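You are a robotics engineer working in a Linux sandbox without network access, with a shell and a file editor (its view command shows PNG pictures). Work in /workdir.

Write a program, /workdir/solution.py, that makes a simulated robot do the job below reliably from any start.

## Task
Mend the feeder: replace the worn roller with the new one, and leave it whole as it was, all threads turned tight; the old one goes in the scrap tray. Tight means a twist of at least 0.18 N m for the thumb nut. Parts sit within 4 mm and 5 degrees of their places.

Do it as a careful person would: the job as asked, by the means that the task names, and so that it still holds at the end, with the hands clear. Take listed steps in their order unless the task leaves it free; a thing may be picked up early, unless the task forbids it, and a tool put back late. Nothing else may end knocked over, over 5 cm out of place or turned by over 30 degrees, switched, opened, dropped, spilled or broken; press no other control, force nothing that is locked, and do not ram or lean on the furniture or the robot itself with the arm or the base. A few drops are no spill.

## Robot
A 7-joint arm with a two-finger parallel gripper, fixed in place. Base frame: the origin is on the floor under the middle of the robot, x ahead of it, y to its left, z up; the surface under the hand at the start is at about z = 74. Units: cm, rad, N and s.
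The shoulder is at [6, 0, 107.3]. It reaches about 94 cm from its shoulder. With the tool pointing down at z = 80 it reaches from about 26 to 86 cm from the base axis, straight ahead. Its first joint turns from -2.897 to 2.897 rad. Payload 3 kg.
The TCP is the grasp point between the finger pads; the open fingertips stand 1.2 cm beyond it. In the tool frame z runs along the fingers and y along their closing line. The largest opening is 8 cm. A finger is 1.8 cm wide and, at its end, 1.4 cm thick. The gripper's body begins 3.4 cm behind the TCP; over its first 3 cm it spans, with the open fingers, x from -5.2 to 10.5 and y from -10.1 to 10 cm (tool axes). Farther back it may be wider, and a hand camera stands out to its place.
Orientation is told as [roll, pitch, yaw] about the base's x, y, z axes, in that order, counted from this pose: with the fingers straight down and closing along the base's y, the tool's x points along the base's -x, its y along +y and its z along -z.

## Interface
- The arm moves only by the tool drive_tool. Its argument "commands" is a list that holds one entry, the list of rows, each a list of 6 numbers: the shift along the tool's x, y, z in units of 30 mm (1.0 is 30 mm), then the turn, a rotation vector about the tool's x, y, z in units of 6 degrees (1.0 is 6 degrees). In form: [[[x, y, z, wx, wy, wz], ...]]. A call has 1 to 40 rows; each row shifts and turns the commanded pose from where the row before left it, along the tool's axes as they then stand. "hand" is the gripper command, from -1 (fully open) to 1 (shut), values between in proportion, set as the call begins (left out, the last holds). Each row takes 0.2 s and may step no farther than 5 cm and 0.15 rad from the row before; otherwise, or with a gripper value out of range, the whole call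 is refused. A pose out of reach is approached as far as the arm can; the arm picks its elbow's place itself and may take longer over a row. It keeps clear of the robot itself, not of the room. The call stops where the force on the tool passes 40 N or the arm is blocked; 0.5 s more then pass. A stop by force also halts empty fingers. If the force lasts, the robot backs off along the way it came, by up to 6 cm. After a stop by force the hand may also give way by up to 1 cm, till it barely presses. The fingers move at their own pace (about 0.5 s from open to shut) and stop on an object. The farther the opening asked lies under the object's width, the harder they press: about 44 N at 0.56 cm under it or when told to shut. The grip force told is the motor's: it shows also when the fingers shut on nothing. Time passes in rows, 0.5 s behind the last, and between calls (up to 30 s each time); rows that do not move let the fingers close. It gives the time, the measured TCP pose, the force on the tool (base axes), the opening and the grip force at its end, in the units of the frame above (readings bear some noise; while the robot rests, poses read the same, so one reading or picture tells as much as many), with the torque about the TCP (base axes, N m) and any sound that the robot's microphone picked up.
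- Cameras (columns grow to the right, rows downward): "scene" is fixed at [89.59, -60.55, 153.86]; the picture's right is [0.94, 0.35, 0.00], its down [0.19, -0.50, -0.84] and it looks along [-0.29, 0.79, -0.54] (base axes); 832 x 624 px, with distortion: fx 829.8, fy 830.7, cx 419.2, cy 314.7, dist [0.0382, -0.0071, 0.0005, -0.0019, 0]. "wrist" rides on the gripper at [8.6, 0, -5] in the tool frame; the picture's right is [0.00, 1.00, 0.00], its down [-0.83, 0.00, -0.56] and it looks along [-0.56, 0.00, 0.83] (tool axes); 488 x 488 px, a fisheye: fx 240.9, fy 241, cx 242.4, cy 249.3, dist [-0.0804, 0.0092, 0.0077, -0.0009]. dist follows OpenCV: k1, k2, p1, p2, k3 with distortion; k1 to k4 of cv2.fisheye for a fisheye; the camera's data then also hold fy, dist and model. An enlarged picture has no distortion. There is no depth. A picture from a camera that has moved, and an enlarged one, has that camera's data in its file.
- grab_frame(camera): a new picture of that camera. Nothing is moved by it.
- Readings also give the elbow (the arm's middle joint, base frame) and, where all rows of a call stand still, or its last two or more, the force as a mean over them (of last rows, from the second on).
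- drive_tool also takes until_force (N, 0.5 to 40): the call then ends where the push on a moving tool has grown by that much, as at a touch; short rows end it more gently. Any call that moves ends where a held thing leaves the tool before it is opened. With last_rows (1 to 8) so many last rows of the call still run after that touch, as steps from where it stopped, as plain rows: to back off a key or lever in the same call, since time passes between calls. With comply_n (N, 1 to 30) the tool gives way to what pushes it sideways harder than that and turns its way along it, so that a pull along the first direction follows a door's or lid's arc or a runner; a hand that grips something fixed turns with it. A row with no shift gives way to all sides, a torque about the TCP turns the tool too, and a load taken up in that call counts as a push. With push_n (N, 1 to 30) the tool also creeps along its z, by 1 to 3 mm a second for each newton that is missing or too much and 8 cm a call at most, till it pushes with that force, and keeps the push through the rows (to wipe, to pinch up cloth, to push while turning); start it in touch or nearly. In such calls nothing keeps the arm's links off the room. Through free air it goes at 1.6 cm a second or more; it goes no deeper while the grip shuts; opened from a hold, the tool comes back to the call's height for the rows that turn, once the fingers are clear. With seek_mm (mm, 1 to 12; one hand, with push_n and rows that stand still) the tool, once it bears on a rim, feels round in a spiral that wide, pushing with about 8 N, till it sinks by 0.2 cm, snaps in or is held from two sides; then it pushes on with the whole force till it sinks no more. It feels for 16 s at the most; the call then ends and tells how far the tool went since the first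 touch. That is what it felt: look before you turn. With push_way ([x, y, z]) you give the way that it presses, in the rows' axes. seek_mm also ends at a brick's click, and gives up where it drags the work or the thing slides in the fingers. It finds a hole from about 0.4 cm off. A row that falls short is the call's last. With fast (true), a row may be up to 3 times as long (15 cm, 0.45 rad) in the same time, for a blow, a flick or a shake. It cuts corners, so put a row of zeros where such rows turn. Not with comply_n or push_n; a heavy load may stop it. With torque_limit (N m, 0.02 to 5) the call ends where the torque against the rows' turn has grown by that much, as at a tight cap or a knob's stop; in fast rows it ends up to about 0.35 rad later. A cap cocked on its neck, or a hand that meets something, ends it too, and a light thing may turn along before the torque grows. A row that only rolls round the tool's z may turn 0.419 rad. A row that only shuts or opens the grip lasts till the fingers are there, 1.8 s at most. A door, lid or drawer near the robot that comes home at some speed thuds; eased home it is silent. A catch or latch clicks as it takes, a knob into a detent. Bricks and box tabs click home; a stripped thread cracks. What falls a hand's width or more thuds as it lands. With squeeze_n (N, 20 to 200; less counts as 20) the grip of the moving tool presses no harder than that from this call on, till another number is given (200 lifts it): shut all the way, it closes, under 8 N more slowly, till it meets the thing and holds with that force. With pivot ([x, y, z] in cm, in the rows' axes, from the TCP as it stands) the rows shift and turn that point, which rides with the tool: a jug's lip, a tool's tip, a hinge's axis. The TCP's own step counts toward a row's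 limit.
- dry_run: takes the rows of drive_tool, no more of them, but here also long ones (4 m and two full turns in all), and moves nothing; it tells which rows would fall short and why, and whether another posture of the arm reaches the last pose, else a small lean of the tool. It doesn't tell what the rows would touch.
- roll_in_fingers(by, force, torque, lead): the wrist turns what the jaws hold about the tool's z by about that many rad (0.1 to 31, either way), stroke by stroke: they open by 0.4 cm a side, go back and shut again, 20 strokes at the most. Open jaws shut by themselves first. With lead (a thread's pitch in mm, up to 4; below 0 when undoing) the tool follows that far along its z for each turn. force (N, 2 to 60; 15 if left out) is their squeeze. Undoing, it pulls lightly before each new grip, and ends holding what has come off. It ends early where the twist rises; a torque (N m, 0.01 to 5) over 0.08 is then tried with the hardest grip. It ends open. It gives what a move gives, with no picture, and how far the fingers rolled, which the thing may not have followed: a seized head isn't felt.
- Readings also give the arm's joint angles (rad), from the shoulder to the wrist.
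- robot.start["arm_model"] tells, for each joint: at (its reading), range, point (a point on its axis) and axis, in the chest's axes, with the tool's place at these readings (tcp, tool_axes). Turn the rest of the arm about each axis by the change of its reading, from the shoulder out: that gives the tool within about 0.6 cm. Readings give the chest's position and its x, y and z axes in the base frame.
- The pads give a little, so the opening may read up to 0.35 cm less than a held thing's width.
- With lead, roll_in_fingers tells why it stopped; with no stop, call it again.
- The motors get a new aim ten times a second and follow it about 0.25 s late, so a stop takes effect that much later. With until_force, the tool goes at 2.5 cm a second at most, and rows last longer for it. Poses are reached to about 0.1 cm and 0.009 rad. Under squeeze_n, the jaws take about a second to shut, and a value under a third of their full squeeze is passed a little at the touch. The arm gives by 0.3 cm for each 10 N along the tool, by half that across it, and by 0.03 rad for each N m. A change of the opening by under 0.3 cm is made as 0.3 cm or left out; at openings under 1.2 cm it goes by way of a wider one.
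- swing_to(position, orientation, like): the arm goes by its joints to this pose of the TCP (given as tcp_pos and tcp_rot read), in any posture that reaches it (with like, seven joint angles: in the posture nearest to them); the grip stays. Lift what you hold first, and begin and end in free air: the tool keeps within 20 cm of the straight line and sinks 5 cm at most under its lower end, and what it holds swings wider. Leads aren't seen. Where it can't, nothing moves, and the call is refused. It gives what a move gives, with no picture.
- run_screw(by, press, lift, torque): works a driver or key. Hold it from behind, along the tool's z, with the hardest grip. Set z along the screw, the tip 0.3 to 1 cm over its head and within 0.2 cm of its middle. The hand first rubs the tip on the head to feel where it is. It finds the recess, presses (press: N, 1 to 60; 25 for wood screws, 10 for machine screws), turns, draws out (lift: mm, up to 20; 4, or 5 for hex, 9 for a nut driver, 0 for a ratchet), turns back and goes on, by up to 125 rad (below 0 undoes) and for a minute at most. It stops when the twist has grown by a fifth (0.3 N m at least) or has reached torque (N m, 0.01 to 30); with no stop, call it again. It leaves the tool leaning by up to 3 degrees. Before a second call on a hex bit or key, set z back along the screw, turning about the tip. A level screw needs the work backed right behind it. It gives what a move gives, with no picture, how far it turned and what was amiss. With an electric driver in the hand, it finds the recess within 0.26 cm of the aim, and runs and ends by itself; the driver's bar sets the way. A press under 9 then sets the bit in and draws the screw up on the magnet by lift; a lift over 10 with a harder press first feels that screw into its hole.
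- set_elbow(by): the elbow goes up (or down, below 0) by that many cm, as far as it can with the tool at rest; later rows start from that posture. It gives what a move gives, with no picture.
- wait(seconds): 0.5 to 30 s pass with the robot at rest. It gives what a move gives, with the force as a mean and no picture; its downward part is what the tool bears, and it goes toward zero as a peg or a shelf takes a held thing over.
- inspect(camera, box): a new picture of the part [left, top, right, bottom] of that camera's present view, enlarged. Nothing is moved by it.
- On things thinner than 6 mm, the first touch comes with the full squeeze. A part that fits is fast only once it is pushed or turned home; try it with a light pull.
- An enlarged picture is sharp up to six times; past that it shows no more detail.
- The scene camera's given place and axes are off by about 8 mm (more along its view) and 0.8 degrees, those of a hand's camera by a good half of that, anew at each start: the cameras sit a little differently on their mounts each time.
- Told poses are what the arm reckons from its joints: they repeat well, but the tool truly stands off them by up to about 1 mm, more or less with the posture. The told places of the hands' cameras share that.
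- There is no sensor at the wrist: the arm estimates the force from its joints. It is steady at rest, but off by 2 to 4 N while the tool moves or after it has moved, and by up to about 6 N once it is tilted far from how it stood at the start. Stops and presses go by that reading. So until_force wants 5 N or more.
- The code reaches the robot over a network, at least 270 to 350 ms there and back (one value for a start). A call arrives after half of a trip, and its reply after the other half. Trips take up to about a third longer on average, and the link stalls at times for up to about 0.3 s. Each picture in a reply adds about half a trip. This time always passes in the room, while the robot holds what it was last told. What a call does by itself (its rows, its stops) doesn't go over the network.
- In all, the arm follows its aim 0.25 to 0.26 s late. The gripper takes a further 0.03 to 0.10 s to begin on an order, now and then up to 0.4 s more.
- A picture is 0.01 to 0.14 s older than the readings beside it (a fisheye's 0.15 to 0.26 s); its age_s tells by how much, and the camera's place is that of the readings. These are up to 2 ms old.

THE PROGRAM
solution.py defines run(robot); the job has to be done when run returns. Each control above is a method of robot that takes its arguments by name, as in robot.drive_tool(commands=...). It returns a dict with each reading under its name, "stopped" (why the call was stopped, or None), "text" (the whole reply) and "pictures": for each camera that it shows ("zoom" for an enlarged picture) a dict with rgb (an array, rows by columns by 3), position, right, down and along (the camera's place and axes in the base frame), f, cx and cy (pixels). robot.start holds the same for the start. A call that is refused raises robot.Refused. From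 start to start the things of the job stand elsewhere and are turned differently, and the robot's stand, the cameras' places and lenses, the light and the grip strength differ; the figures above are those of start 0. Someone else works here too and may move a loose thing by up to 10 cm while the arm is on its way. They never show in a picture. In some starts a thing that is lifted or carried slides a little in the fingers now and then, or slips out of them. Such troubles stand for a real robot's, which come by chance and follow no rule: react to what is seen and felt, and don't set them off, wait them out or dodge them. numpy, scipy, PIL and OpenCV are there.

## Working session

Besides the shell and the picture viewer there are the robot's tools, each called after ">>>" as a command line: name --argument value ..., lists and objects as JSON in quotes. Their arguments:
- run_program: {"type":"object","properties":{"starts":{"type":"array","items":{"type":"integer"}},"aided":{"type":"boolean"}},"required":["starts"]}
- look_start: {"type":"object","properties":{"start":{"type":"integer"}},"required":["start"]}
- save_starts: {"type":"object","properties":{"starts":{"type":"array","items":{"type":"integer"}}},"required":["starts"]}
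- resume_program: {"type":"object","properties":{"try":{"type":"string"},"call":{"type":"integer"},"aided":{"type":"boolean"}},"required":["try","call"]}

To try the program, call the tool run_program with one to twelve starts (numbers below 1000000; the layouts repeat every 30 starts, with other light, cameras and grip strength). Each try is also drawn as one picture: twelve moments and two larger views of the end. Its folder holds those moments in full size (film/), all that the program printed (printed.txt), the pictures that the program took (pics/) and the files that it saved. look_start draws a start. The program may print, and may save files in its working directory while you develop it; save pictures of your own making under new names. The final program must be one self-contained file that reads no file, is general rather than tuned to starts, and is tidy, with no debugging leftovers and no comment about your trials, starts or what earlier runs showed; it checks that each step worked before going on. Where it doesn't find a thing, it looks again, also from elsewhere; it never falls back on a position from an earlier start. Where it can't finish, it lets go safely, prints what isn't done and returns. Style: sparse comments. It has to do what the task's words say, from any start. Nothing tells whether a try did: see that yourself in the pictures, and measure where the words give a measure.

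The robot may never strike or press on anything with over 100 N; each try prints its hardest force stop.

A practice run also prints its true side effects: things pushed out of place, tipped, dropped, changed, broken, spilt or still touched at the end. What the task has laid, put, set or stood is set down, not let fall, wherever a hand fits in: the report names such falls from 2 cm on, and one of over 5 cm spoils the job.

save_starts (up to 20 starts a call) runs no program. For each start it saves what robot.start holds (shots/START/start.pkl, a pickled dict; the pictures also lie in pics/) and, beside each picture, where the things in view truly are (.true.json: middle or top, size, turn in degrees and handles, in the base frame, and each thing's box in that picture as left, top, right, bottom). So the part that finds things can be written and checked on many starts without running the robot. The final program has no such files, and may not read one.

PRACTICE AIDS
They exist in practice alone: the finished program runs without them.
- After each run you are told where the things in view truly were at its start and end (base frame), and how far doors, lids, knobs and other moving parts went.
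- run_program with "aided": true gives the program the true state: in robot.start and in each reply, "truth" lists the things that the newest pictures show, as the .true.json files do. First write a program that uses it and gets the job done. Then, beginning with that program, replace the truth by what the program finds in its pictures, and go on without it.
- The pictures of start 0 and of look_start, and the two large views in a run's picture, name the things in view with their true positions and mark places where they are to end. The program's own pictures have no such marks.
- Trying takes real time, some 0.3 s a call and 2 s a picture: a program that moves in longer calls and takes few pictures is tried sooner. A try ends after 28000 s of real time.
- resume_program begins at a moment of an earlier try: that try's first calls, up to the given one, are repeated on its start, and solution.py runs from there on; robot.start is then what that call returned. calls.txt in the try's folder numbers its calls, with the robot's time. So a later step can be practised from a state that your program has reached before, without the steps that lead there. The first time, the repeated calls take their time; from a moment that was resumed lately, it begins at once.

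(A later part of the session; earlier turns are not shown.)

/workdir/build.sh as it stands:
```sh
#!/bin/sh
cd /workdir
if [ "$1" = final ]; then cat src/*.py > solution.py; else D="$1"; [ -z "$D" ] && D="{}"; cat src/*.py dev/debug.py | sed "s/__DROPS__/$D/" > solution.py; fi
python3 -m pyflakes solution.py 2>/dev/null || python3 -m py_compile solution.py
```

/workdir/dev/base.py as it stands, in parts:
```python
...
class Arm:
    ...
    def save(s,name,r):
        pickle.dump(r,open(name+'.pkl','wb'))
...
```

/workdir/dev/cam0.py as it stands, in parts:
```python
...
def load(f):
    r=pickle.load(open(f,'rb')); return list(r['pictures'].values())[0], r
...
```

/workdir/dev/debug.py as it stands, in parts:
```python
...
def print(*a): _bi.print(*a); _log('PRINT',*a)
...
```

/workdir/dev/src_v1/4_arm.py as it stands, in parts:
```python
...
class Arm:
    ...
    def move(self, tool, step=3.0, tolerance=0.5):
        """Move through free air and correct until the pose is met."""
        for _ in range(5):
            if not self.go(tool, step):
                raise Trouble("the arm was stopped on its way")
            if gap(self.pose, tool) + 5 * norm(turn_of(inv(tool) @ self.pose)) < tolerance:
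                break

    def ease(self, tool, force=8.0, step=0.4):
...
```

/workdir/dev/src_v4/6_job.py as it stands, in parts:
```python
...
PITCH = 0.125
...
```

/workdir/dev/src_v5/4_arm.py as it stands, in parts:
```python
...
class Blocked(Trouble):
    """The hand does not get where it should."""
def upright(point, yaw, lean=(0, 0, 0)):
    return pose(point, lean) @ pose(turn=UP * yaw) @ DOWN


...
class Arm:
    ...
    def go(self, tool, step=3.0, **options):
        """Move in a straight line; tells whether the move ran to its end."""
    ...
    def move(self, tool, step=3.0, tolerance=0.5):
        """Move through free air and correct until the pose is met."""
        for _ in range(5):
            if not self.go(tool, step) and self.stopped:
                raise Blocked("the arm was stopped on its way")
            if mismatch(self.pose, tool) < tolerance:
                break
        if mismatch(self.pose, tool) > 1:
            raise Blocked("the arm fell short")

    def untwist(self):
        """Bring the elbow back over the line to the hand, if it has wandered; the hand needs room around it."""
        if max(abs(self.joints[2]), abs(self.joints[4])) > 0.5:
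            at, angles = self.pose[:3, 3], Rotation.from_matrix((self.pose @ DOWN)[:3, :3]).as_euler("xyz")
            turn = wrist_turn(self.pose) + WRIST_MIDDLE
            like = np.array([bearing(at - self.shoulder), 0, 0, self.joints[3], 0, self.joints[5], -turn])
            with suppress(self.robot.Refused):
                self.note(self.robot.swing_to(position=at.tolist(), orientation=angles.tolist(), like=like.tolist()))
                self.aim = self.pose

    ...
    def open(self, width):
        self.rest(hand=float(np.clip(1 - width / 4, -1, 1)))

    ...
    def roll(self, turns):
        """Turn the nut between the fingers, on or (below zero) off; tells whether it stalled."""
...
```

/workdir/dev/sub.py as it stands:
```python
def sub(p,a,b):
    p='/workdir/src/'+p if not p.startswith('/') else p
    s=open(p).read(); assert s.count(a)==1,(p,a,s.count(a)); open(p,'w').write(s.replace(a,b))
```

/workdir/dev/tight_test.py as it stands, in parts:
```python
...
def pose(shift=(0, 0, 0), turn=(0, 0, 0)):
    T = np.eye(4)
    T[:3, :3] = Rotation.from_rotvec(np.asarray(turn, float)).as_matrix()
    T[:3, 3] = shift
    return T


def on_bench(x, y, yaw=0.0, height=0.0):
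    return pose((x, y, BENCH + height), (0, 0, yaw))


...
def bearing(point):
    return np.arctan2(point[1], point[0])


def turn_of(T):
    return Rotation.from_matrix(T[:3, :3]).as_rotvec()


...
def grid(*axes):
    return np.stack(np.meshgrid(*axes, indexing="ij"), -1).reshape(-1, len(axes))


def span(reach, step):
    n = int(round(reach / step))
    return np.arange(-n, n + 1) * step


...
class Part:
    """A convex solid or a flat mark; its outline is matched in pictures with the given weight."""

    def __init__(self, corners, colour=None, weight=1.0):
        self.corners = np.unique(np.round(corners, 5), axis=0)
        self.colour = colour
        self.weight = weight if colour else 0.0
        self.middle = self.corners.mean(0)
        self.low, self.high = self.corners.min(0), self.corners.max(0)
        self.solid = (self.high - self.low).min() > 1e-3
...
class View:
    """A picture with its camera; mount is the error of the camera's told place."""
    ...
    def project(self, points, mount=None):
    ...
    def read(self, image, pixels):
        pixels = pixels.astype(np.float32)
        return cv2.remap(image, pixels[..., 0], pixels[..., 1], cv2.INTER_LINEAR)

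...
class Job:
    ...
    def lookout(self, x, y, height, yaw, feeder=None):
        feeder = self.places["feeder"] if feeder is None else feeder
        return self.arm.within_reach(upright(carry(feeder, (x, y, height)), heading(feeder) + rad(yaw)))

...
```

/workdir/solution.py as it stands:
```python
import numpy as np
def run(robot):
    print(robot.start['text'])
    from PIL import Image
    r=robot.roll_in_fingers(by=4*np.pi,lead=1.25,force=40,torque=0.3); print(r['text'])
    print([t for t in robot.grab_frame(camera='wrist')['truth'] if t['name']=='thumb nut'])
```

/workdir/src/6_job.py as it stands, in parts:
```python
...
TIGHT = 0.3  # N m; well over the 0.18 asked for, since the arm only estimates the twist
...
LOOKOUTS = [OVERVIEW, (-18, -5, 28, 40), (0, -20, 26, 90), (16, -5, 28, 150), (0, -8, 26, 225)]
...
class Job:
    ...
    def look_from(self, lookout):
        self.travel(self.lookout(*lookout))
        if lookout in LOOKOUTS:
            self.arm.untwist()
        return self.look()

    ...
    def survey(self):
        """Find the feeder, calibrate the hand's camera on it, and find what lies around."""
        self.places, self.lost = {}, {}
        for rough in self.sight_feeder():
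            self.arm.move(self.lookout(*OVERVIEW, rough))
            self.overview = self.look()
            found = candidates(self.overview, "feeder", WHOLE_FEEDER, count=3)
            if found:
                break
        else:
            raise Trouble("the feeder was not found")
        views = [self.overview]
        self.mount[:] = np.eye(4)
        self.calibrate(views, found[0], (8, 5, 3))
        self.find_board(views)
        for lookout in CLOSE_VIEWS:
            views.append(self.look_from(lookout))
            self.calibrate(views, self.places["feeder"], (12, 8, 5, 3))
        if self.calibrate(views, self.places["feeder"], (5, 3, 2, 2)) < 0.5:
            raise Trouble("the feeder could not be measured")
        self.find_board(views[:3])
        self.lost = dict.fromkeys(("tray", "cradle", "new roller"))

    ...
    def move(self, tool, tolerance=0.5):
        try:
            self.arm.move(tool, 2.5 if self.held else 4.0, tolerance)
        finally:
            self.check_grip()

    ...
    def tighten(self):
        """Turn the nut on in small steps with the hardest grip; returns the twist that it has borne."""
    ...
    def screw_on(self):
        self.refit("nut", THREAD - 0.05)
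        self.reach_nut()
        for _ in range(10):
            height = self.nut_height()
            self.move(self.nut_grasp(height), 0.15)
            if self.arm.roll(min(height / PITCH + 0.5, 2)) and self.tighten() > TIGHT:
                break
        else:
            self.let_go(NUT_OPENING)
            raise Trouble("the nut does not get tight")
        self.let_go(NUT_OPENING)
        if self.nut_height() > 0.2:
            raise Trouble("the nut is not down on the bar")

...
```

```bash
cd /workdir && python3 - <<'E'
exec(open('dev/sub.py').read())
sub('6_job.py','''            if self.arm.roll(min(height / PITCH + 0.5, 2)) and self.tighten() > TIGHT:
''','''            stalled = self.arm.roll(min(height / PITCH + 0.5, 2))
            if stalled and height < 3 * PITCH and self.tighten() > TIGHT:
''')
sub('6_job.py','''        if lookout in LOOKOUTS:
            self.arm.untwist()
''','''        self.arm.untwist()
''')
sub('6_job.py','''        self.places, self.lost = {}, {}
        for rough in''','''        self.places, self.lost = {}, {}
        x, y, z = self.arm.pose[:3, 3]
        self.arm.move(upright((x, y, max(z, BENCH + 35)), bearing((x, y))))
        self.arm.untwist()
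        for rough in''')
sub('4_arm.py','''            if not self.go(tool, step) and self.stopped:
                raise Blocked("the arm was stopped on its way")
''','''            if not self.go(tool, step):
                if self.stopped:
                    raise Blocked("the arm was stopped on its way")
                self.untwist()
''')
sub('4_arm.py','''if it has wandered; the hand needs room around it."""
        if max(abs(self.joints[2]), abs(self.joints[4])) > 0.5:
''','''if it has wandered and the hand is high enough to swing."""
        if max(abs(self.joints[2]), abs(self.joints[4])) > 0.5 and self.pose[2, 3] > BENCH + 25:
''')
E
./build.sh final; cat >> solution.py <<'E'


def run(robot):
    j=Job(robot); a=j.arm; out=[f"at {a.pose[:3,3].round()} J{np.round(a.joints,1)}"]
    note=a.note
    def n(r):
        note(r); out.append(f"   t{r['time_s']} J{np.round(a.joints,1)} {'SHORT' if 'out of reach' in r['text'] else ''}")
    a.note=n
    class Done(Exception): pass
    def stop(*x): raise Done
    j.calibrate=stop
    try: j.survey()
    except Done: out.append('ok')
    except Trouble as t: out.append('FAIL '+str(t))
    print(' '.join(out))
E
```

```text
(no output)
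```

>>> run_program --starts '[311,341,371,401,26,56,86,116,10,25,8,146]' --aided true

```text
start 311: the program ran to its end; ended at 16 s after 13 calls; force stops 0; side effects: none; picture: runs/049_start311/film.png
truly, at the start (base frame, cm): new roller middle [8.7, 55.4, 76.0], turned 137.0 degrees; pressure bar middle [10.0, 71.5, 82.5], turned 0.0 degrees; thumb nut middle [18.8, 71.5, 83.2], turned 0.0 degrees; worn roller middle [10.5, 71.5, 78.5], turned 0.0 degrees; scrap tray top [35.7, 63.7, 74.4], turned -9.0 degrees; roller cradle middle [-8.9, 63.2, 75.8], turned -24.0 degrees
truly, at the end (base frame, cm): new roller middle [8.7, 55.4, 76.0], turned 137.0 degrees; pressure bar middle [10.0, 71.5, 82.5], turned 0.0 degrees; thumb nut middle [18.8, 71.5, 83.2], turned 0.0 degrees; worn roller middle [10.5, 71.5, 78.5], turned 0.0 degrees; scrap tray top [35.7, 63.7, 74.4], turned -9.0 degrees; roller cradle middle [-8.9, 63.2, 75.8], turned -24.0 degrees
at [-20.  36. 107.] J[ 1.  -0.7  1.1  2.4  0.6  1.2  1.7]    t4.1 J[ 1.2 -0.5  0.9  2.3  0.4  1.2 -0.2]     t9.9 J[-0.1 -1.3  1.2  1.9  1.2  1.8 -0.7] SHORT    t11.3 J[-0.1 -1.3  1.2  1.9  1.2  1.8 -0.7] SHORT    t12.8 J[-0.1 -1.3  1.2  1.9  1.2  1.8 -0.7] SHORT    t14.4 J[-0.1 -1.3  1.2  1.9  1.2  1.8 -0.7] SHORT    t15.8 J[-0.1 -1.3  1.2  1.9  1.2  1.8 -0.7] SHORT FAIL the arm fell short

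start 341: the program ran to its end; ended at 9 s after 5 calls; force stops 0; side effects: none; picture: runs/049_start341/film.png
truly, at the start (base frame, cm): new roller middle [8.7, 55.4, 76.0], turned 137.0 degrees; pressure bar middle [10.0, 71.5, 82.5], turned 0.0 degrees; thumb nut middle [18.8, 71.5, 83.2], turned 0.0 degrees; worn roller middle [10.5, 71.5, 78.5], turned 0.0 degrees; scrap tray top [35.7, 63.8, 74.4], turned -9.0 degrees; roller cradle middle [-8.9, 63.2, 75.8], turned -24.0 degrees
truly, at the end (base frame, cm): new roller middle [8.7, 55.4, 76.0], turned 137.0 degrees; pressure bar middle [10.0, 71.5, 82.5], turned 0.0 degrees; thumb nut middle [18.8, 71.5, 83.2], turned 0.0 degrees; worn roller middle [10.5, 71.5, 78.5], turned 0.0 degrees; scrap tray top [35.7, 63.8, 74.4], turned -9.0 degrees; leaflet middle [14.0, 93.5, 87.3], turned 4.0 degrees; roller cradle middle [-8.9, 63.2, 75.8], turned -24.0 degrees
at [  2.  50. 112.] J[ 0.9 -0.2  0.7  2.1  0.2  1.2  1.5]    t3.1 J[ 1.  -0.2  0.6  2.1  0.1  1.2  0. ]     t5.1 J[ 1.6 -0.2  0.1  2.1  0.   1.2  0.1]     t8.4 J[ 1.5  0.4  0.1  1.4 -0.   1.3  0. ]  ok

start 371: the program ran to its end; ended at 8 s after 4 calls; force stops 0; side effects: none; picture: runs/049_start371/film.png
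truly, at the start (base frame, cm): new roller middle [8.7, 55.4, 76.0], turned 137.0 degrees; pressure bar middle [10.0, 71.5, 82.5], turned 0.0 degrees; thumb nut middle [18.8, 71.5, 83.2], turned 0.0 degrees; worn roller middle [10.5, 71.5, 78.5], turned 0.0 degrees; scrap tray top [35.7, 63.8, 74.4], turned -9.0 degrees; roller cradle middle [-8.9, 63.2, 75.8], turned -24.0 degrees
truly, at the end (base frame, cm): new roller middle [8.7, 55.4, 76.0], turned 137.0 degrees; pressure bar middle [10.0, 71.5, 82.5], turned 0.0 degrees; thumb nut middle [18.8, 71.5, 83.2], turned 0.0 degrees; worn roller middle [10.5, 71.5, 78.5], turned 0.0 degrees; scrap tray top [35.7, 63.8, 74.4], turned -9.0 degrees; roller cradle middle [-8.9, 63.2, 75.8], turned -24.0 degrees; leaflet middle [14.0, 93.5, 87.3], turned 4.0 degrees
at [  6.  41. 110.] J[ 1.2 -0.5  0.3  2.5  0.2  1.2  1.4]    t2.9 J[ 1.5 -0.5  0.1  2.5  0.   1.1  0.1]     t6.9 J[ 1.4  0.3  0.1  1.6 -0.   1.3 -0.1]  ok

start 401: the program ran to its end; ended at 7 s after 4 calls; force stops 0; side effects: none; picture: runs/049_start401/film.png
truly, at the start (base frame, cm): new roller middle [8.7, 55.4, 76.0], turned 137.0 degrees; pressure bar middle [10.0, 71.5, 82.5], turned 0.0 degrees; thumb nut middle [18.8, 71.5, 83.2], turned 0.0 degrees; worn roller middle [10.5, 71.5, 78.5], turned 0.0 degrees; scrap tray top [35.7, 63.7, 74.4], turned -9.0 degrees; roller cradle middle [-8.9, 63.2, 75.8], turned -24.0 degrees; scrap tray middle [35.7, 63.7, 75.7], turned -9.0 degrees; leaflet middle [14.0, 93.4, 87.3], turned 4.0 degrees
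truly, at the end (base frame, cm): new roller middle [8.7, 55.4, 76.0], turned 137.0 degrees; pressure bar middle [10.0, 71.5, 82.5], turned 0.0 degrees; thumb nut middle [18.8, 71.5, 83.2], turned 0.0 degrees; worn roller middle [10.5, 71.5, 78.5], turned 0.0 degrees; scrap tray top [35.7, 63.7, 74.4], turned -9.0 degrees; roller cradle middle [-8.9, 63.2, 75.8], turned -24.0 degrees; leaflet middle [14.0, 93.4, 87.3], turned 4.0 degrees
at [  7.  55. 104.] J[1.5 0.  0.  2.1 0.  1.  1.6]    t3.1 J[ 1.5 -0.   0.1  2.   0.   1.1  0.1]     t6.8 J[ 1.5  0.4  0.   1.5 -0.   1.3  0. ]  ok

start 26: the program ran to its end; ended at 9 s after 4 calls; force stops 0; side effects: none; picture: runs/049_start26/film.png
truly, at the start (base frame, cm): new roller middle [9.3, 61.0, 76.0], turned 178.0 degrees; pressure bar middle [5.0, 71.5, 82.5], turned 0.0 degrees; thumb nut middle [13.8, 71.5, 83.2], turned 0.0 degrees; worn roller middle [5.5, 71.5, 78.5], turned 0.0 degrees; scrap tray top [30.6, 64.0, 74.4], turned -2.0 degrees; scrap tray middle [30.6, 64.0, 75.7], turned -2.0 degrees
truly, at the end (base frame, cm): new roller middle [9.3, 61.0, 76.0], turned 178.0 degrees; pressure bar middle [5.0, 71.5, 82.5], turned 0.0 degrees; thumb nut middle [13.8, 71.5, 83.2], turned 0.0 degrees; worn roller middle [5.5, 71.5, 78.5], turned 0.0 degrees; scrap tray top [30.6, 64.0, 74.4], turned -2.0 degrees; leaflet middle [1.1, 94.8, 87.3], turned 2.0 degrees; roller cradle middle [-21.7, 65.6, 75.8], turned 3.0 degrees
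at [ 33.  36. 108.] J[ 1.  -0.3 -0.1  2.4 -0.   1.1  0.9]    t2.1 J[ 1.1 -0.3 -0.1  2.4 -0.   1.1  0.1]     t8.5 J[ 1.5  0.3  0.2  1.6 -0.1  1.3  0.2]  ok

start 56: the program ran to its end; ended at 7 s after 4 calls; force stops 0; side effects: none; picture: runs/049_start56/film.png
truly, at the start (base frame, cm): new roller middle [9.3, 61.0, 76.0], turned 178.0 degrees; pressure bar middle [5.0, 71.5, 82.5], turned 0.0 degrees; thumb nut middle [13.8, 71.5, 83.2], turned 0.0 degrees; worn roller middle [5.5, 71.5, 78.5], turned 0.0 degrees; scrap tray top [30.6, 63.9, 74.4], turned -2.0 degrees; scrap tray middle [30.6, 63.9, 75.7], turned -2.0 degrees
truly, at the end (base frame, cm): new roller middle [9.3, 61.0, 76.0], turned 178.0 degrees; pressure bar middle [5.0, 71.5, 82.5], turned 0.0 degrees; thumb nut middle [13.8, 71.5, 83.2], turned 0.0 degrees; worn roller middle [5.5, 71.5, 78.5], turned 0.0 degrees; scrap tray top [30.6, 63.9, 74.4], turned -2.0 degrees; leaflet middle [1.1, 94.8, 87.3], turned 2.0 degrees; roller cradle middle [-21.7, 65.6, 75.8], turned 3.0 degrees
at [ 19.  41. 107.] J[ 1.3 -0.3  0.   2.4  0.   1.   1.3]    t2.5 J[ 1.4 -0.4 -0.1  2.4 -0.1  1.1  0.2]     t6.4 J[ 1.6  0.4  0.   1.5 -0.   1.3  0.1]  ok

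start 86: the program ran to its end; ended at 8 s after 4 calls; force stops 0; side effects: none; picture: runs/049_start86/film.png
truly, at the start (base frame, cm): new roller middle [9.3, 61.0, 76.0], turned 178.0 degrees; pressure bar middle [5.0, 71.5, 82.5], turned 0.0 degrees; thumb nut middle [13.8, 71.5, 83.2], turned 0.0 degrees; worn roller middle [5.5, 71.5, 78.5], turned 0.0 degrees; scrap tray top [30.6, 63.9, 74.4], turned -2.0 degrees; roller cradle middle [-21.7, 65.6, 75.8], turned 3.0 degrees
truly, at the end (base frame, cm): new roller middle [9.3, 61.0, 76.0], turned 178.0 degrees; pressure bar middle [5.0, 71.5, 82.5], turned 0.0 degrees; thumb nut middle [13.8, 71.5, 83.2], turned 0.0 degrees; worn roller middle [5.5, 71.5, 78.5], turned 0.0 degrees; scrap tray top [30.6, 63.9, 74.4], turned -2.0 degrees; leaflet middle [1.1, 94.8, 87.3], turned 2.0 degrees; roller cradle middle [-21.7, 65.6, 75.8], turned 3.0 degrees
at [ -2.  41. 105.] J[ 1.1 -0.5  0.6  2.5  0.3  1.   1.5]    t3.3 J[ 1.4 -0.4  0.4  2.4  0.2  1.1  0. ]     t7.0 J[ 1.3  0.3  0.4  1.6 -0.1  1.3  0.1]  ok

start 116: the program ran to its end; ended at 8 s after 4 calls; force stops 0; side effects: none; picture: runs/049_start116/film.png
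truly, at the start (base frame, cm): new roller middle [9.3, 61.0, 76.0], turned 178.0 degrees; pressure bar middle [5.0, 71.5, 82.5], turned 0.0 degrees; thumb nut middle [13.8, 71.5, 83.2], turned 0.0 degrees; worn roller middle [5.5, 71.5, 78.5], turned 0.0 degrees; scrap tray top [30.6, 64.0, 74.4], turned -2.0 degrees; scrap tray middle [30.6, 64.0, 75.7], turned -2.0 degrees
truly, at the end (base frame, cm): new roller middle [9.3, 61.0, 76.0], turned 178.0 degrees; pressure bar middle [5.0, 71.5, 82.5], turned 0.0 degrees; thumb nut middle [13.8, 71.5, 83.2], turned 0.0 degrees; worn roller middle [5.5, 71.5, 78.5], turned 0.0 degrees; scrap tray top [30.6, 64.0, 74.4], turned -2.0 degrees; leaflet middle [1.1, 94.8, 87.3], turned 2.0 degrees; roller cradle middle [-21.7, 65.6, 75.8], turned 3.0 degrees
at [ 26.  45. 106.] J[ 1.1 -0.2  0.   2.3  0.   1.   1.2]    t2.6 J[ 1.2 -0.2 -0.   2.2 -0.   1.1  0.1]     t7.5 J[ 1.5  0.4  0.2  1.4 -0.1  1.3  0.2]  ok

start 10: the program ran to its end; ended at 11 s after 5 calls; force stops 0; side effects: none; picture: runs/049_start10/film.png
truly, at the start (base frame, cm): new roller middle [88.0, 24.8, 76.0], turned -85.0 degrees; pressure bar middle [71.5, -5.0, 82.5], turned -90.0 degrees; thumb nut middle [71.5, -13.8, 83.2], turned -90.0 degrees; worn roller middle [71.5, -5.5, 78.5], turned -90.0 degrees; scrap tray top [76.0, -31.8, 74.4], turned -78.0 degrees
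truly, at the end (base frame, cm): new roller middle [88.0, 24.8, 76.0], turned -85.0 degrees; pressure bar middle [71.5, -5.0, 82.5], turned -90.0 degrees; thumb nut middle [71.5, -13.8, 83.2], turned -90.0 degrees; worn roller middle [71.5, -5.5, 78.5], turned -90.0 degrees; scrap tray top [76.0, -31.8, 74.4], turned -78.0 degrees; roller cradle middle [62.9, 11.4, 75.8], turned -100.0 degrees; leaflet middle [97.3, -5.8, 87.3], turned -88.0 degrees
at [ 34. -34. 106.] J[ 0.1 -0.5 -0.9  2.4 -0.5  1.1 -0.5]    t2.1 J[-0.  -0.5 -0.8  2.4 -0.3  1.1  0.2]     t4.5 J[-0.9 -0.3 -0.   2.4 -0.   1.1 -0.1]     t10.2 J[-0.4  0.1  0.4  1.9 -0.   1.2  0. ]  ok

start 25: the program ran to its end; ended at 10 s after 5 calls; force stops 0; side effects: none; picture: runs/049_start25/film.png
truly, at the start (base frame, cm): new roller middle [64.7, 31.8, 76.5], turned 18.0 degrees; pressure bar middle [71.5, 10.0, 82.5], turned -90.0 degrees; thumb nut middle [71.5, 1.2, 83.2], turned -90.0 degrees; worn roller middle [71.5, 9.5, 78.5], turned -90.0 degrees; scrap tray top [64.2, -10.2, 74.4], turned -117.0 degrees; scrap tray middle [64.2, -10.2, 75.7], turned -117.0 degrees
truly, at the end (base frame, cm): new roller middle [64.7, 31.8, 76.5], turned 18.0 degrees; pressure bar middle [71.5, 10.0, 82.5], turned -90.0 degrees; thumb nut middle [71.5, 1.2, 83.2], turned -90.0 degrees; worn roller middle [71.5, 9.5, 78.5], turned -90.0 degrees; scrap tray top [64.2, -10.2, 74.4], turned -117.0 degrees; roller cradle middle [69.6, 31.1, 75.8], turned -96.0 degrees; leaflet middle [93.9, 2.1, 87.3], turned -98.0 degrees; scrap tray middle [64.2, -10.2, 75.7], turned -117.0 degrees
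at [ 48. -23. 106.] J[ 0.4 -0.3 -0.8  2.3 -0.2  1.  -0.3]    t1.5 J[ 0.3 -0.3 -0.7  2.3 -0.2  1.1  0.1]     t3.8 J[-0.5 -0.2 -0.   2.3 -0.   1.1 -0.1]     t9.2 J[-0.1  0.2  0.3  1.7 -0.1  1.2  0.2]  ok

start 8: the program ran to its end; ended at 9 s after 4 calls; force stops 0; side effects: none; picture: runs/049_start8/film.png
truly, at the start (base frame, cm): new roller middle [31.8, 55.2, 76.0], turned -89.0 degrees; pressure bar middle [54.1, 54.1, 82.5], turned -45.0 degrees; thumb nut middle [60.3, 47.9, 83.2], turned -45.0 degrees; worn roller middle [54.4, 53.7, 78.5], turned -45.0 degrees; scrap tray top [60.3, 31.6, 74.4], turned -66.0 degrees
truly, at the end (base frame, cm): new roller middle [31.8, 55.2, 76.0], turned -89.0 degrees; pressure bar middle [54.1, 54.1, 82.5], turned -45.0 degrees; thumb nut middle [60.3, 47.9, 83.2], turned -45.0 degrees; worn roller middle [54.4, 53.7, 78.5], turned -45.0 degrees; scrap tray top [60.3, 31.6, 74.4], turned -66.0 degrees; leaflet middle [65.8, 73.9, 87.3], turned -41.0 degrees; roller cradle middle [35.0, 70.3, 75.8], turned -36.0 degrees
at [  1.  41. 110.] J[ 1.  -0.5  0.6  2.4  0.3  1.2  1.4]    t3.1 J[ 1.3 -0.5  0.4  2.4  0.2  1.1 -0. ]     t8.5 J[ 0.9  0.5  0.1  1.3 -0.   1.4  0.2]  ok

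start 146: the program ran to its end; ended at 9 s after 5 calls; force stops 0; side effects: none; picture: runs/049_start146/film.png
truly, at the start (base frame, cm): new roller middle [9.3, 61.0, 76.0], turned 178.0 degrees; pressure bar middle [5.0, 71.5, 82.5], turned 0.0 degrees; thumb nut middle [13.8, 71.5, 83.2], turned 0.0 degrees; worn roller middle [5.5, 71.5, 78.5], turned 0.0 degrees; scrap tray top [30.6, 63.9, 74.4], turned -2.0 degrees; roller cradle middle [-21.7, 65.6, 75.8], turned 3.0 degrees
truly, at the end (base frame, cm): new roller middle [9.3, 61.0, 76.0], turned 178.0 degrees; pressure bar middle [5.0, 71.5, 82.5], turned 0.0 degrees; thumb nut middle [13.8, 71.5, 83.2], turned 0.0 degrees; worn roller middle [5.5, 71.5, 78.5], turned 0.0 degrees; scrap tray top [30.6, 63.9, 74.4], turned -2.0 degrees; leaflet middle [1.1, 94.8, 87.3], turned 2.0 degrees; roller cradle middle [-21.7, 65.6, 75.8], turned 3.0 degrees
at [  0.  49. 110.] J[ 0.8 -0.3  0.8  2.2  0.2  1.1  1.5]    t3.3 J[ 1.  -0.2  0.6  2.2  0.2  1.1 -0. ]     t5.4 J[ 1.7 -0.2 -0.   2.2 -0.   1.1  0.1]     t8.4 J[1.6 0.3 0.  1.6 0.  1.3 0.1]  ok
```

```bash
cd /workdir && ./build.sh final; cat >> solution.py <<'E'


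def run(robot):
    j=Job(robot); a=j.arm
    print(robot.start['arm_model'])
    x,y,z=a.pose[:3,3]
    a.move(upright((x, y, max(z, BENCH + 35)), bearing((x, y))))
    def swing(T,like):
        try:
            r=robot.swing_to(position=T[:3,3].tolist(),orientation=Rotation.from_matrix((T@DOWN)[:3,:3]).as_euler('xyz').tolist(),**({'like':[float(v) for v in like]} if like is not None else {}))
            a.note(r); a.aim=a.pose; print('ok',r['time_s'],a.joints)
        except robot.Refused as e: print('refused',e)
    print(a.joints)
    swing(a.pose,[bearing(a.pose[:3,3]-a.shoulder),0,0,a.joints[3],0,a.joints[5],0])
    swing(a.pose,[bearing(a.pose[:3,3]-a.shoulder),-0.4,0,a.joints[3],0,a.joints[5],0])
    swing(a.pose,[1.7,-0.4,0.45,a.joints[3],0.2,a.joints[5],0])
    F=on_bench(9.6,71.6,0); L=j.lookout(*OVERVIEW,F)
    swing(L,[bearing(L[:3,3]-a.shoulder),0,0,a.joints[3],0,a.joints[5],0])
E
```

```text
(no output)
```

>>> run_program --starts '[311]' --aided true

```text
start 311: the program ran to its end; ended at 6 s after 5 calls; force stops 0; side effects: none; picture: runs/050_start311/film.png
truly, at the start (base frame, cm): new roller middle [8.7, 55.4, 76.0], turned 137.0 degrees; pressure bar middle [10.0, 71.5, 82.5], turned 0.0 degrees; thumb nut middle [18.8, 71.5, 83.2], turned 0.0 degrees; worn roller middle [10.5, 71.5, 78.5], turned 0.0 degrees; scrap tray top [35.7, 63.7, 74.4], turned -9.0 degrees; roller cradle middle [-8.9, 63.2, 75.8], turned -24.0 degrees
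truly, at the end (base frame, cm): new roller middle [8.7, 55.4, 76.0], turned 137.0 degrees; pressure bar middle [10.0, 71.5, 82.5], turned 0.0 degrees; thumb nut middle [18.8, 71.5, 83.2], turned 0.0 degrees; worn roller middle [10.5, 71.5, 78.5], turned 0.0 degrees; scrap tray top [35.7, 63.7, 74.4], turned -9.0 degrees; roller cradle middle [-8.9, 63.2, 75.8], turned -24.0 degrees
{'at': [0.97494, -0.67876, 1.08367, 2.36126, 0.63303, 1.21684, 1.6996], 'range': [[-2.86234, 2.86234], [-1.72788, 1.72788], [-2.86234, 2.86234], [0.10472, 3.03687], [-2.86234, 2.86234], [-0.57596, 3.12414], [-3.64774, 2.07694]], 'point': [[6.0, 0.0, 0.0], [6.0, 0.0, 0.0], [-5.13, -16.42, 24.6], [-9.48, -9.84, 27.02], [-19.24, 27.54, 19.96], [-19.24, 27.54, 19.96], [-20.37, 36.27, 9.26]], 'axis': [[0.0, 0.0, 1.0], [-0.8277, 0.5612, 0.0], [-0.3524, -0.5196, 0.7784], [-0.7734, -0.3066, -0.5548], [-0.1203, 0.9303, -0.3464], [-0.9918, -0.1282, 0.0002], [-0.0002, 0.0003, -1.0]], 'slides': [False, False, False, False, False, False, False], 'tcp': [-20.37, 36.28, -0.74], 'tool_axes': [[-1.0, 0.0002, 0.0002], [0.0002, 1.0, 0.0003], [-0.0002, 0.0003, -1.0]]}
[1.239, -0.496, 0.86, 2.342, 0.407, 1.169, -0.215]
refused it found no way there; nothing moved
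refused it found no way there; nothing moved
refused it found no way there; nothing moved
refused it found no way there; nothing moved
```

```bash
cd /workdir && ./build.sh final; cat >> solution.py <<'E'


def run(robot):
    j=Job(robot); a=j.arm
    def elbow(by):
        try:
            r=robot.set_elbow(by=by); a.note(r); a.aim=a.pose; print('elbow',r['time_s'],a.joints,r['elbow'],r['tcp_pos'],r['text'].splitlines()[-2:],r['stopped'])
        except robot.Refused as e: print('refused',e)
    def swing(T,like):
        try:
            r=robot.swing_to(position=T[:3,3].tolist(),orientation=Rotation.from_matrix((T@DOWN)[:3,:3]).as_euler('xyz').tolist(),**({'like':[float(v) for v in like]} if like is not None else {}))
            a.note(r); a.aim=a.pose; print('swing ok',r['time_s'],a.joints)
        except robot.Refused as e: print('refused',e)
    F=on_bench(9.6,71.6,0); L=j.lookout(*OVERVIEW,F)
    start=a.pose
    print(a.go(L),a.joints)
    elbow(30); elbow(30)
    print(a.go(L),a.joints)
    x,y,z=start[:3,3]
    print(a.go(upright((x, y, max(z, BENCH + 35)), bearing((x, y)))),a.joints)
    elbow(30)
    swing(a.pose,[bearing(a.pose[:3,3]-a.shoulder),0,0,a.joints[3],0,a.joints[5],0])
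    print(a.go(L),a.joints)
E
```

```text
(no output)
```

>>> run_program --starts '[311]' --aided true

```text
start 311: the program ran to its end; ended at 18 s after 8 calls; force stops 0; side effects: none; picture: runs/051_start311/film.png
truly, at the start (base frame, cm): new roller middle [8.7, 55.4, 76.0], turned 137.0 degrees; pressure bar middle [10.0, 71.5, 82.5], turned 0.0 degrees; thumb nut middle [18.8, 71.5, 83.2], turned 0.0 degrees; worn roller middle [10.5, 71.5, 78.5], turned 0.0 degrees; scrap tray top [35.7, 63.7, 74.4], turned -9.0 degrees; roller cradle middle [-8.9, 63.2, 75.8], turned -24.0 degrees
truly, at the end (base frame, cm): new roller middle [8.7, 55.4, 76.0], turned 137.0 degrees; pressure bar middle [10.0, 71.5, 82.5], turned 0.0 degrees; thumb nut middle [18.8, 71.5, 83.2], turned 0.0 degrees; worn roller middle [10.5, 71.5, 78.5], turned 0.0 degrees; scrap tray top [35.7, 63.7, 74.4], turned -9.0 degrees; roller cradle middle [-8.9, 63.2, 75.8], turned -24.0 degrees
False [-0.079, -1.285, 1.227, 1.943, 1.176, 1.773, 0.222]
elbow 5.8 [-0.079, -1.285, 1.227, 1.944, 1.176, 1.772, 0.223] [-22.8, 10.01, 118.89] [-5.82, 53.23, 108.99] ['chest position: [-0.0, -0.01, 107.3]', 'chest axes: [[1.0, 0.0, 0.0], [0.0, 1.0, 0.0], [0.0, 0.0, 1.0]]'] None
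elbow 6.9 [-0.079, -1.285, 1.227, 1.944, 1.176, 1.772, 0.223] [-22.8, 10.01, 118.89] [-5.82, 53.23, 108.99] ['chest position: [-0.0, -0.01, 107.3]', 'chest axes: [[1.0, 0.0, 0.0], [0.0, 1.0, 0.0], [0.0, 0.0, 1.0]]'] None
False [-0.079, -1.285, 1.227, 1.944, 1.176, 1.772, 0.223]
True [0.555, -1.36, 1.094, 2.248, 1.094, 1.792, -0.745]
elbow 13.5 [1.182, -0.531, 0.908, 2.337, 0.438, 1.189, -0.241] [-4.4, -8.3, 137.1] [-20.28, 36.31, 108.99] ['chest position: [0.02, 0.0, 107.3]', 'chest axes: [[1.0, 0.0, -0.0001], [0.0, 1.0, -0.0001], [0.0001, 0.0001, 1.0]]'] None
refused it found no way there; nothing moved
False [-0.091, -1.3, 1.199, 1.923, 1.18, 1.813, -0.703]
```

```bash
cd /workdir && ./build.sh final; cat >> solution.py <<'E'


def run(robot):
    j=Job(robot); a=j.arm
    def swing(T,like):
        try:
            r=robot.swing_to(position=T[:3,3].tolist(),orientation=Rotation.from_matrix((T@DOWN)[:3,:3]).as_euler('xyz').tolist(),**({'like':[float(v) for v in like]} if like is not None else {}))
            a.note(r); a.aim=a.pose; print('   swing ok',r['time_s'],a.joints); return True
        except robot.Refused as e: print('   refused',e)
    F=on_bench(9.6,71.6,0); L=j.lookout(*OVERVIEW,F)
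    def at(b,r=42): 
        b=rad(b); return upright((r*np.cos(b),r*np.sin(b),BENCH+35),b)
    for b in (119,110,100,90,75,60,45,30):
        print(b,a.go(at(b)),a.joints)
        if swing(a.pose,[bearing(a.pose[:3,3]-a.shoulder),0,0,a.joints[3],0,a.joints[5],0]): break
    print('L',a.go(L),a.joints)
    for b in (90,100,110,119,130):
        print(b,a.go(at(b)),a.joints)
        swing(a.pose,[bearing(a.pose[:3,3]-a.shoulder),0,0,a.joints[3],0,a.joints[5],0])
    print('L',a.go(L),a.joints)
E
```

```text
(no output)
```

>>> run_program --starts '[311]' --aided true

```text
start 311: the program ran to its end; ended at 36 s after 28 calls; force stops 0; side effects: none; picture: runs/052_start311/film.png
truly, at the start (base frame, cm): new roller middle [8.7, 55.4, 76.0], turned 137.0 degrees; pressure bar middle [10.0, 71.5, 82.5], turned 0.0 degrees; thumb nut middle [18.8, 71.5, 83.2], turned 0.0 degrees; worn roller middle [10.5, 71.5, 78.5], turned 0.0 degrees; scrap tray top [35.7, 63.7, 74.4], turned -9.0 degrees; roller cradle middle [-8.9, 63.2, 75.8], turned -24.0 degrees
truly, at the end (base frame, cm): new roller middle [8.7, 55.4, 76.0], turned 137.0 degrees; pressure bar middle [10.0, 71.5, 82.5], turned 0.0 degrees; thumb nut middle [18.8, 71.5, 83.2], turned 0.0 degrees; worn roller middle [10.5, 71.5, 78.5], turned 0.0 degrees; scrap tray top [35.7, 63.7, 74.4], turned -9.0 degrees; roller cradle middle [-8.9, 63.2, 75.8], turned -24.0 degrees
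119 True [1.147, -0.527, 0.93, 2.325, 0.454, 1.19, -0.257]
   refused it found no way there; nothing moved
110 True [0.709, -0.869, 1.091, 2.314, 0.757, 1.391, -0.48]
   refused it found no way there; nothing moved
100 True [0.176, -1.531, 1.035, 2.278, 1.173, 1.941, -0.789]
   refused it found no way there; nothing moved
90 False [0.012, -1.714, 0.963, 2.278, 1.267, 2.119, -0.848]
   refused it found no way there; nothing moved
75 False [0.012, -1.714, 0.963, 2.278, 1.267, 2.119, -0.848]
   refused it found no way there; nothing moved
60 False [0.012, -1.714, 0.963, 2.278, 1.267, 2.119, -0.848]
   refused it found no way there; nothing moved
45 False [0.012, -1.714, 0.963, 2.278, 1.267, 2.119, -0.848]
   refused it found no way there; nothing moved
30 False [0.012, -1.714, 0.963, 2.278, 1.267, 2.119, -0.848]
   refused it found no way there; nothing moved
L False [-0.145, -1.431, 1.119, 2.032, 1.227, 1.901, -0.749]
90 False [-0.11, -1.52, 1.065, 2.128, 1.241, 1.962, -0.782]
   refused it found no way there; nothing moved
100 True [0.145, -1.573, 1.021, 2.265, 1.194, 1.99, -0.805]
   refused it found no way there; nothing moved
110 True [0.38, -1.422, 1.073, 2.253, 1.124, 1.843, -0.749]
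   refused it found no way there; nothing moved
119 True [0.496, -1.445, 1.075, 2.231, 1.15, 1.868, -0.77]
   refused it found no way there; nothing moved
130 True [0.665, -1.41, 1.094, 2.21, 1.15, 1.841, -0.77]
   swing ok 31.4 [1.71, -0.337, 0.609, 2.318, 0.216, 1.112, -0.073]
L False [-0.079, -1.276, 1.213, 1.902, 1.166, 1.796, -0.691]
```

```bash
cd /workdir && python3 - <<'E'
from PIL import Image
import json,glob
a=Image.open('shots/311/pics/000_scene.png'); b=Image.open('shots/311/pics/000_wrist.png').resize((624,624))
m=Image.new('RGB',(832+624,624)); m.paste(a,(0,0)); m.paste(b,(832,0)); m.save('dev/m.png')
print(json.load(open('shots/311/pics/000_scene.json')))
E
ls runs/052_start311/film
```

```text
{'position': [66.35, 29.77, 152.93], 'right': [0.4634, 0.8862, 0.0], 'down': [0.6443, -0.3369, -0.6866], 'along': [-0.6084, 0.3182, -0.727], 'f': 769.3, 'cx': 419.2, 'cy': 314.7, 'fy': 770.2, 'dist': [0.0382, -0.0071, 0.0005, -0.0019, 0], 'model': 'radial', 'age_s': 0.064}
00_0s.png
01_7s.png
02_7s.png
03_12s.png
04_17s.png
05_17s.png
06_23s.png
07_23s.png
08_28s.png
09_36s.png
10_36s.png
11_36s.png
```

View /workdir/dev/m.png

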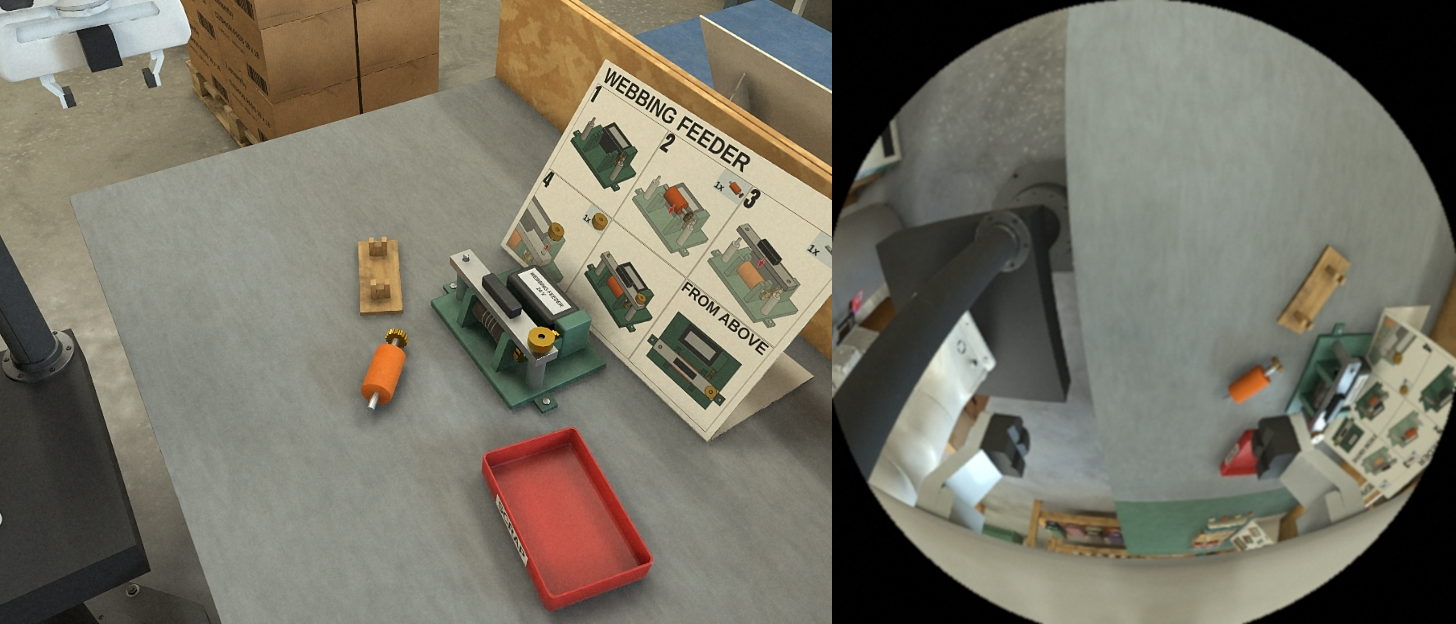

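```bash
cd /workdir && ./build.sh final; python3 - <<'E'
import pickle
from solution import *
s=pickle.load(open('shots/311/start.pkl','rb'))
v=View(s['pictures']['scene']); w=View(s['pictures']['wrist'])
P=grid(span(40,.5),span(40,.5),np.arange(50,90,1.))
e=norm(v.project(P)-(37,352),axis=1)/4+norm(w.project(P)-np.array((171,237))*488/624,axis=1)
print(P[e.argmin()],e.min())
E
cat >> solution.py <<'E'


def run(robot):
    j=Job(robot); a=j.arm
    F=on_bench(9.6,71.6,0); L=j.lookout(*OVERVIEW,F)
    def dry(label,stops):
        path=[a.pose]
        for T in stops: path+=way(path[-1],T,4.5)[1:]
        if len(path)>41: path=[path[int(round(k))] for k in np.linspace(0,len(path)-1,41)]
        rows=[np.r_[T[:3,3]/3,turn_of(T)/rad(6)].tolist() for T in [inv(p)@q for p,q in zip(path,path[1:])]]
        try: r=robot.dry_run(commands=[rows]); print(label,len(rows),r['text'][:30],r['text'][-130:])
        except robot.Refused as e: print(label,e)
    x,y,z=a.pose[:3,3]
    for h in (40,45,50,55,60,65,70):
        A=upright((x,y,BENCH+h),bearing((x,y))); B=upright((8,45,BENCH+h),rad(80))
        dry(f'h{h}',[A,B,L])
    try:
        r=robot.swing_to(position=L[:3,3].tolist(),orientation=Rotation.from_matrix((L@DOWN)[:3,:3]).as_euler('xyz').tolist()); print(r['text'])
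    except robot.Refused as e: print('refused',e)
E
```

```text
[-17.   16.5  73. ] 2.606606806963515
```

>>> run_program --starts '[311]' --aided true

```text
start 311: the program ran to its end; ended at 3 s after 8 calls; force stops 0; side effects: none; picture: runs/053_start311/film.png
truly, at the start (base frame, cm): new roller middle [8.7, 55.4, 76.0], turned 137.0 degrees; pressure bar middle [10.0, 71.5, 82.5], turned 0.0 degrees; thumb nut middle [18.8, 71.5, 83.2], turned 0.0 degrees; worn roller middle [10.5, 71.5, 78.5], turned 0.0 degrees; scrap tray top [35.7, 63.7, 74.4], turned -9.0 degrees; roller cradle middle [-8.9, 63.2, 75.8], turned -24.0 degrees
truly, at the end (base frame, cm): new roller middle [8.7, 55.4, 76.0], turned 137.0 degrees; pressure bar middle [10.0, 71.5, 82.5], turned 0.0 degrees; thumb nut middle [18.8, 71.5, 83.2], turned 0.0 degrees; worn roller middle [10.5, 71.5, 78.5], turned 0.0 degrees; scrap tray top [35.7, 63.7, 74.4], turned -9.0 degrees; roller cradle middle [-8.9, 63.2, 75.8], turned -24.0 degrees
h40 30 would fall short: row 21, 23,   30 (row 21: the arm would meet the robot's body; short by 3.7 cm and 0.087 rad; another posture of the arm reaches the last pose)
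h45 31 would fall short: row 20, 23,   31 (row 20: the arm would meet the robot's body; short by 1.2 cm and 0.035 rad; another posture of the arm reaches the last pose)
h50 31 would fall short: row 17, 22,   31 (row 17: the arm would meet the robot's body; short by 1.0 cm and 0.122 rad; another posture of the arm reaches the last pose)
h55 32 would fall short: row 13, 14,   32 (row 13: the arm would meet the robot's body; short by 1.3 cm and 0.122 rad; another posture of the arm reaches the last pose)
h60 33 would fall short: row 11, 12,   25 (row 11: the arm would meet the robot's body; short by 1.6 cm and 0.122 rad; another posture of the arm reaches the last pose)
h65 33 would fall short: row 9, 10, 1 , 25 (row 9: the arm would meet the robot's body; short by 1.3 cm and 0.087 rad; another posture of the arm reaches the last pose)
h70 34 would fall short: row 8, 9, 10 , 25 (row 8: the arm would meet the robot's body; short by 1.7 cm and 0.087 rad; another posture of the arm reaches the last pose)
refused it found no way there; nothing moved
```

```bash
cd /workdir && ./build.sh final; cat >> solution.py <<'E'


def run(robot):
    j=Job(robot); a=j.arm
    for k,(yaw,p) in enumerate(((0,40),(-30,40),(-30,60))):
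        T=upright((-22,44,112),rad(yaw))@pose(turn=(0,-rad(p),0))
        n=12
        rows=[]
        D=inv(a.pose)@T
        path=[a.pose@pose(D[:3,3]*t,turn_of(D)*t) for t in np.linspace(0,1,n+1)]
        rows=[np.r_[T[:3,3]/3,turn_of(T)/rad(6)].tolist() for T in [inv(p)@q for p,q in zip(path,path[1:])]]
        r=robot.drive_tool(commands=[rows]); a.note(r); print(r['tcp_pos'],r['tcp_rot'],r['joint angles'],r['elbow'],'out of reach' in r['text'])
        robot.grab_frame(camera='wrist')
E
```

```text
(no output)
```

>>> run_program --starts '[311]' --aided true

```text
start 311: the program ran to its end; ended at 12 s after 6 calls; force stops 0; side effects: none; picture: runs/054_start311/film.png
truly, at the start (base frame, cm): new roller middle [8.7, 55.4, 76.0], turned 137.0 degrees; pressure bar middle [10.0, 71.5, 82.5], turned 0.0 degrees; thumb nut middle [18.8, 71.5, 83.2], turned 0.0 degrees; worn roller middle [10.5, 71.5, 78.5], turned 0.0 degrees; scrap tray top [35.7, 63.7, 74.4], turned -9.0 degrees; roller cradle middle [-8.9, 63.2, 75.8], turned -24.0 degrees
truly, at the end (base frame, cm): new roller middle [8.7, 55.4, 76.0], turned 137.0 degrees; pressure bar middle [10.0, 71.5, 82.5], turned 0.0 degrees; thumb nut middle [18.8, 71.5, 83.2], turned 0.0 degrees; worn roller middle [10.5, 71.5, 78.5], turned 0.0 degrees; scrap tray top [35.7, 63.7, 74.4], turned -9.0 degrees; roller cradle middle [-8.9, 63.2, 75.8], turned -24.0 degrees
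[-21.96, 43.98, 112.0] [-0.002, -0.694, -0.002] [0.374, -0.85, 1.557, 1.761, 0.182, 1.627, 1.815] [-19.0, -0.99, 128.28] False
[-22.05, 43.95, 112.0] [0.007, -0.698, -0.524] [0.061, -1.237, 1.382, 1.456, 0.59, 2.129, 1.939] [-23.81, 6.3, 119.1] False
[-21.88, 44.09, 112.03] [0.0, -1.049, -0.52] [-0.101, -1.421, 1.361, 1.196, 0.428, 2.356, 1.745] [-24.01, 11.19, 113.69] False
```

```bash
cd /workdir && python3 - <<'E'
from PIL import Image
import glob
fs=sorted(glob.glob('runs/054_start311/pics/*wrist.png'))[1:]
m=Image.new('RGB',(520*len(fs),520))
for i,f in enumerate(fs): m.paste(Image.open(f).rotate(180).resize((520,520)),(520*i,0))
m.save('dev/m.png'); print(fs)
E
```

```text
['runs/054_start311/pics/002_wrist.png', 'runs/054_start311/pics/005_wrist.png', 'runs/054_start311/pics/007_wrist.png']
```

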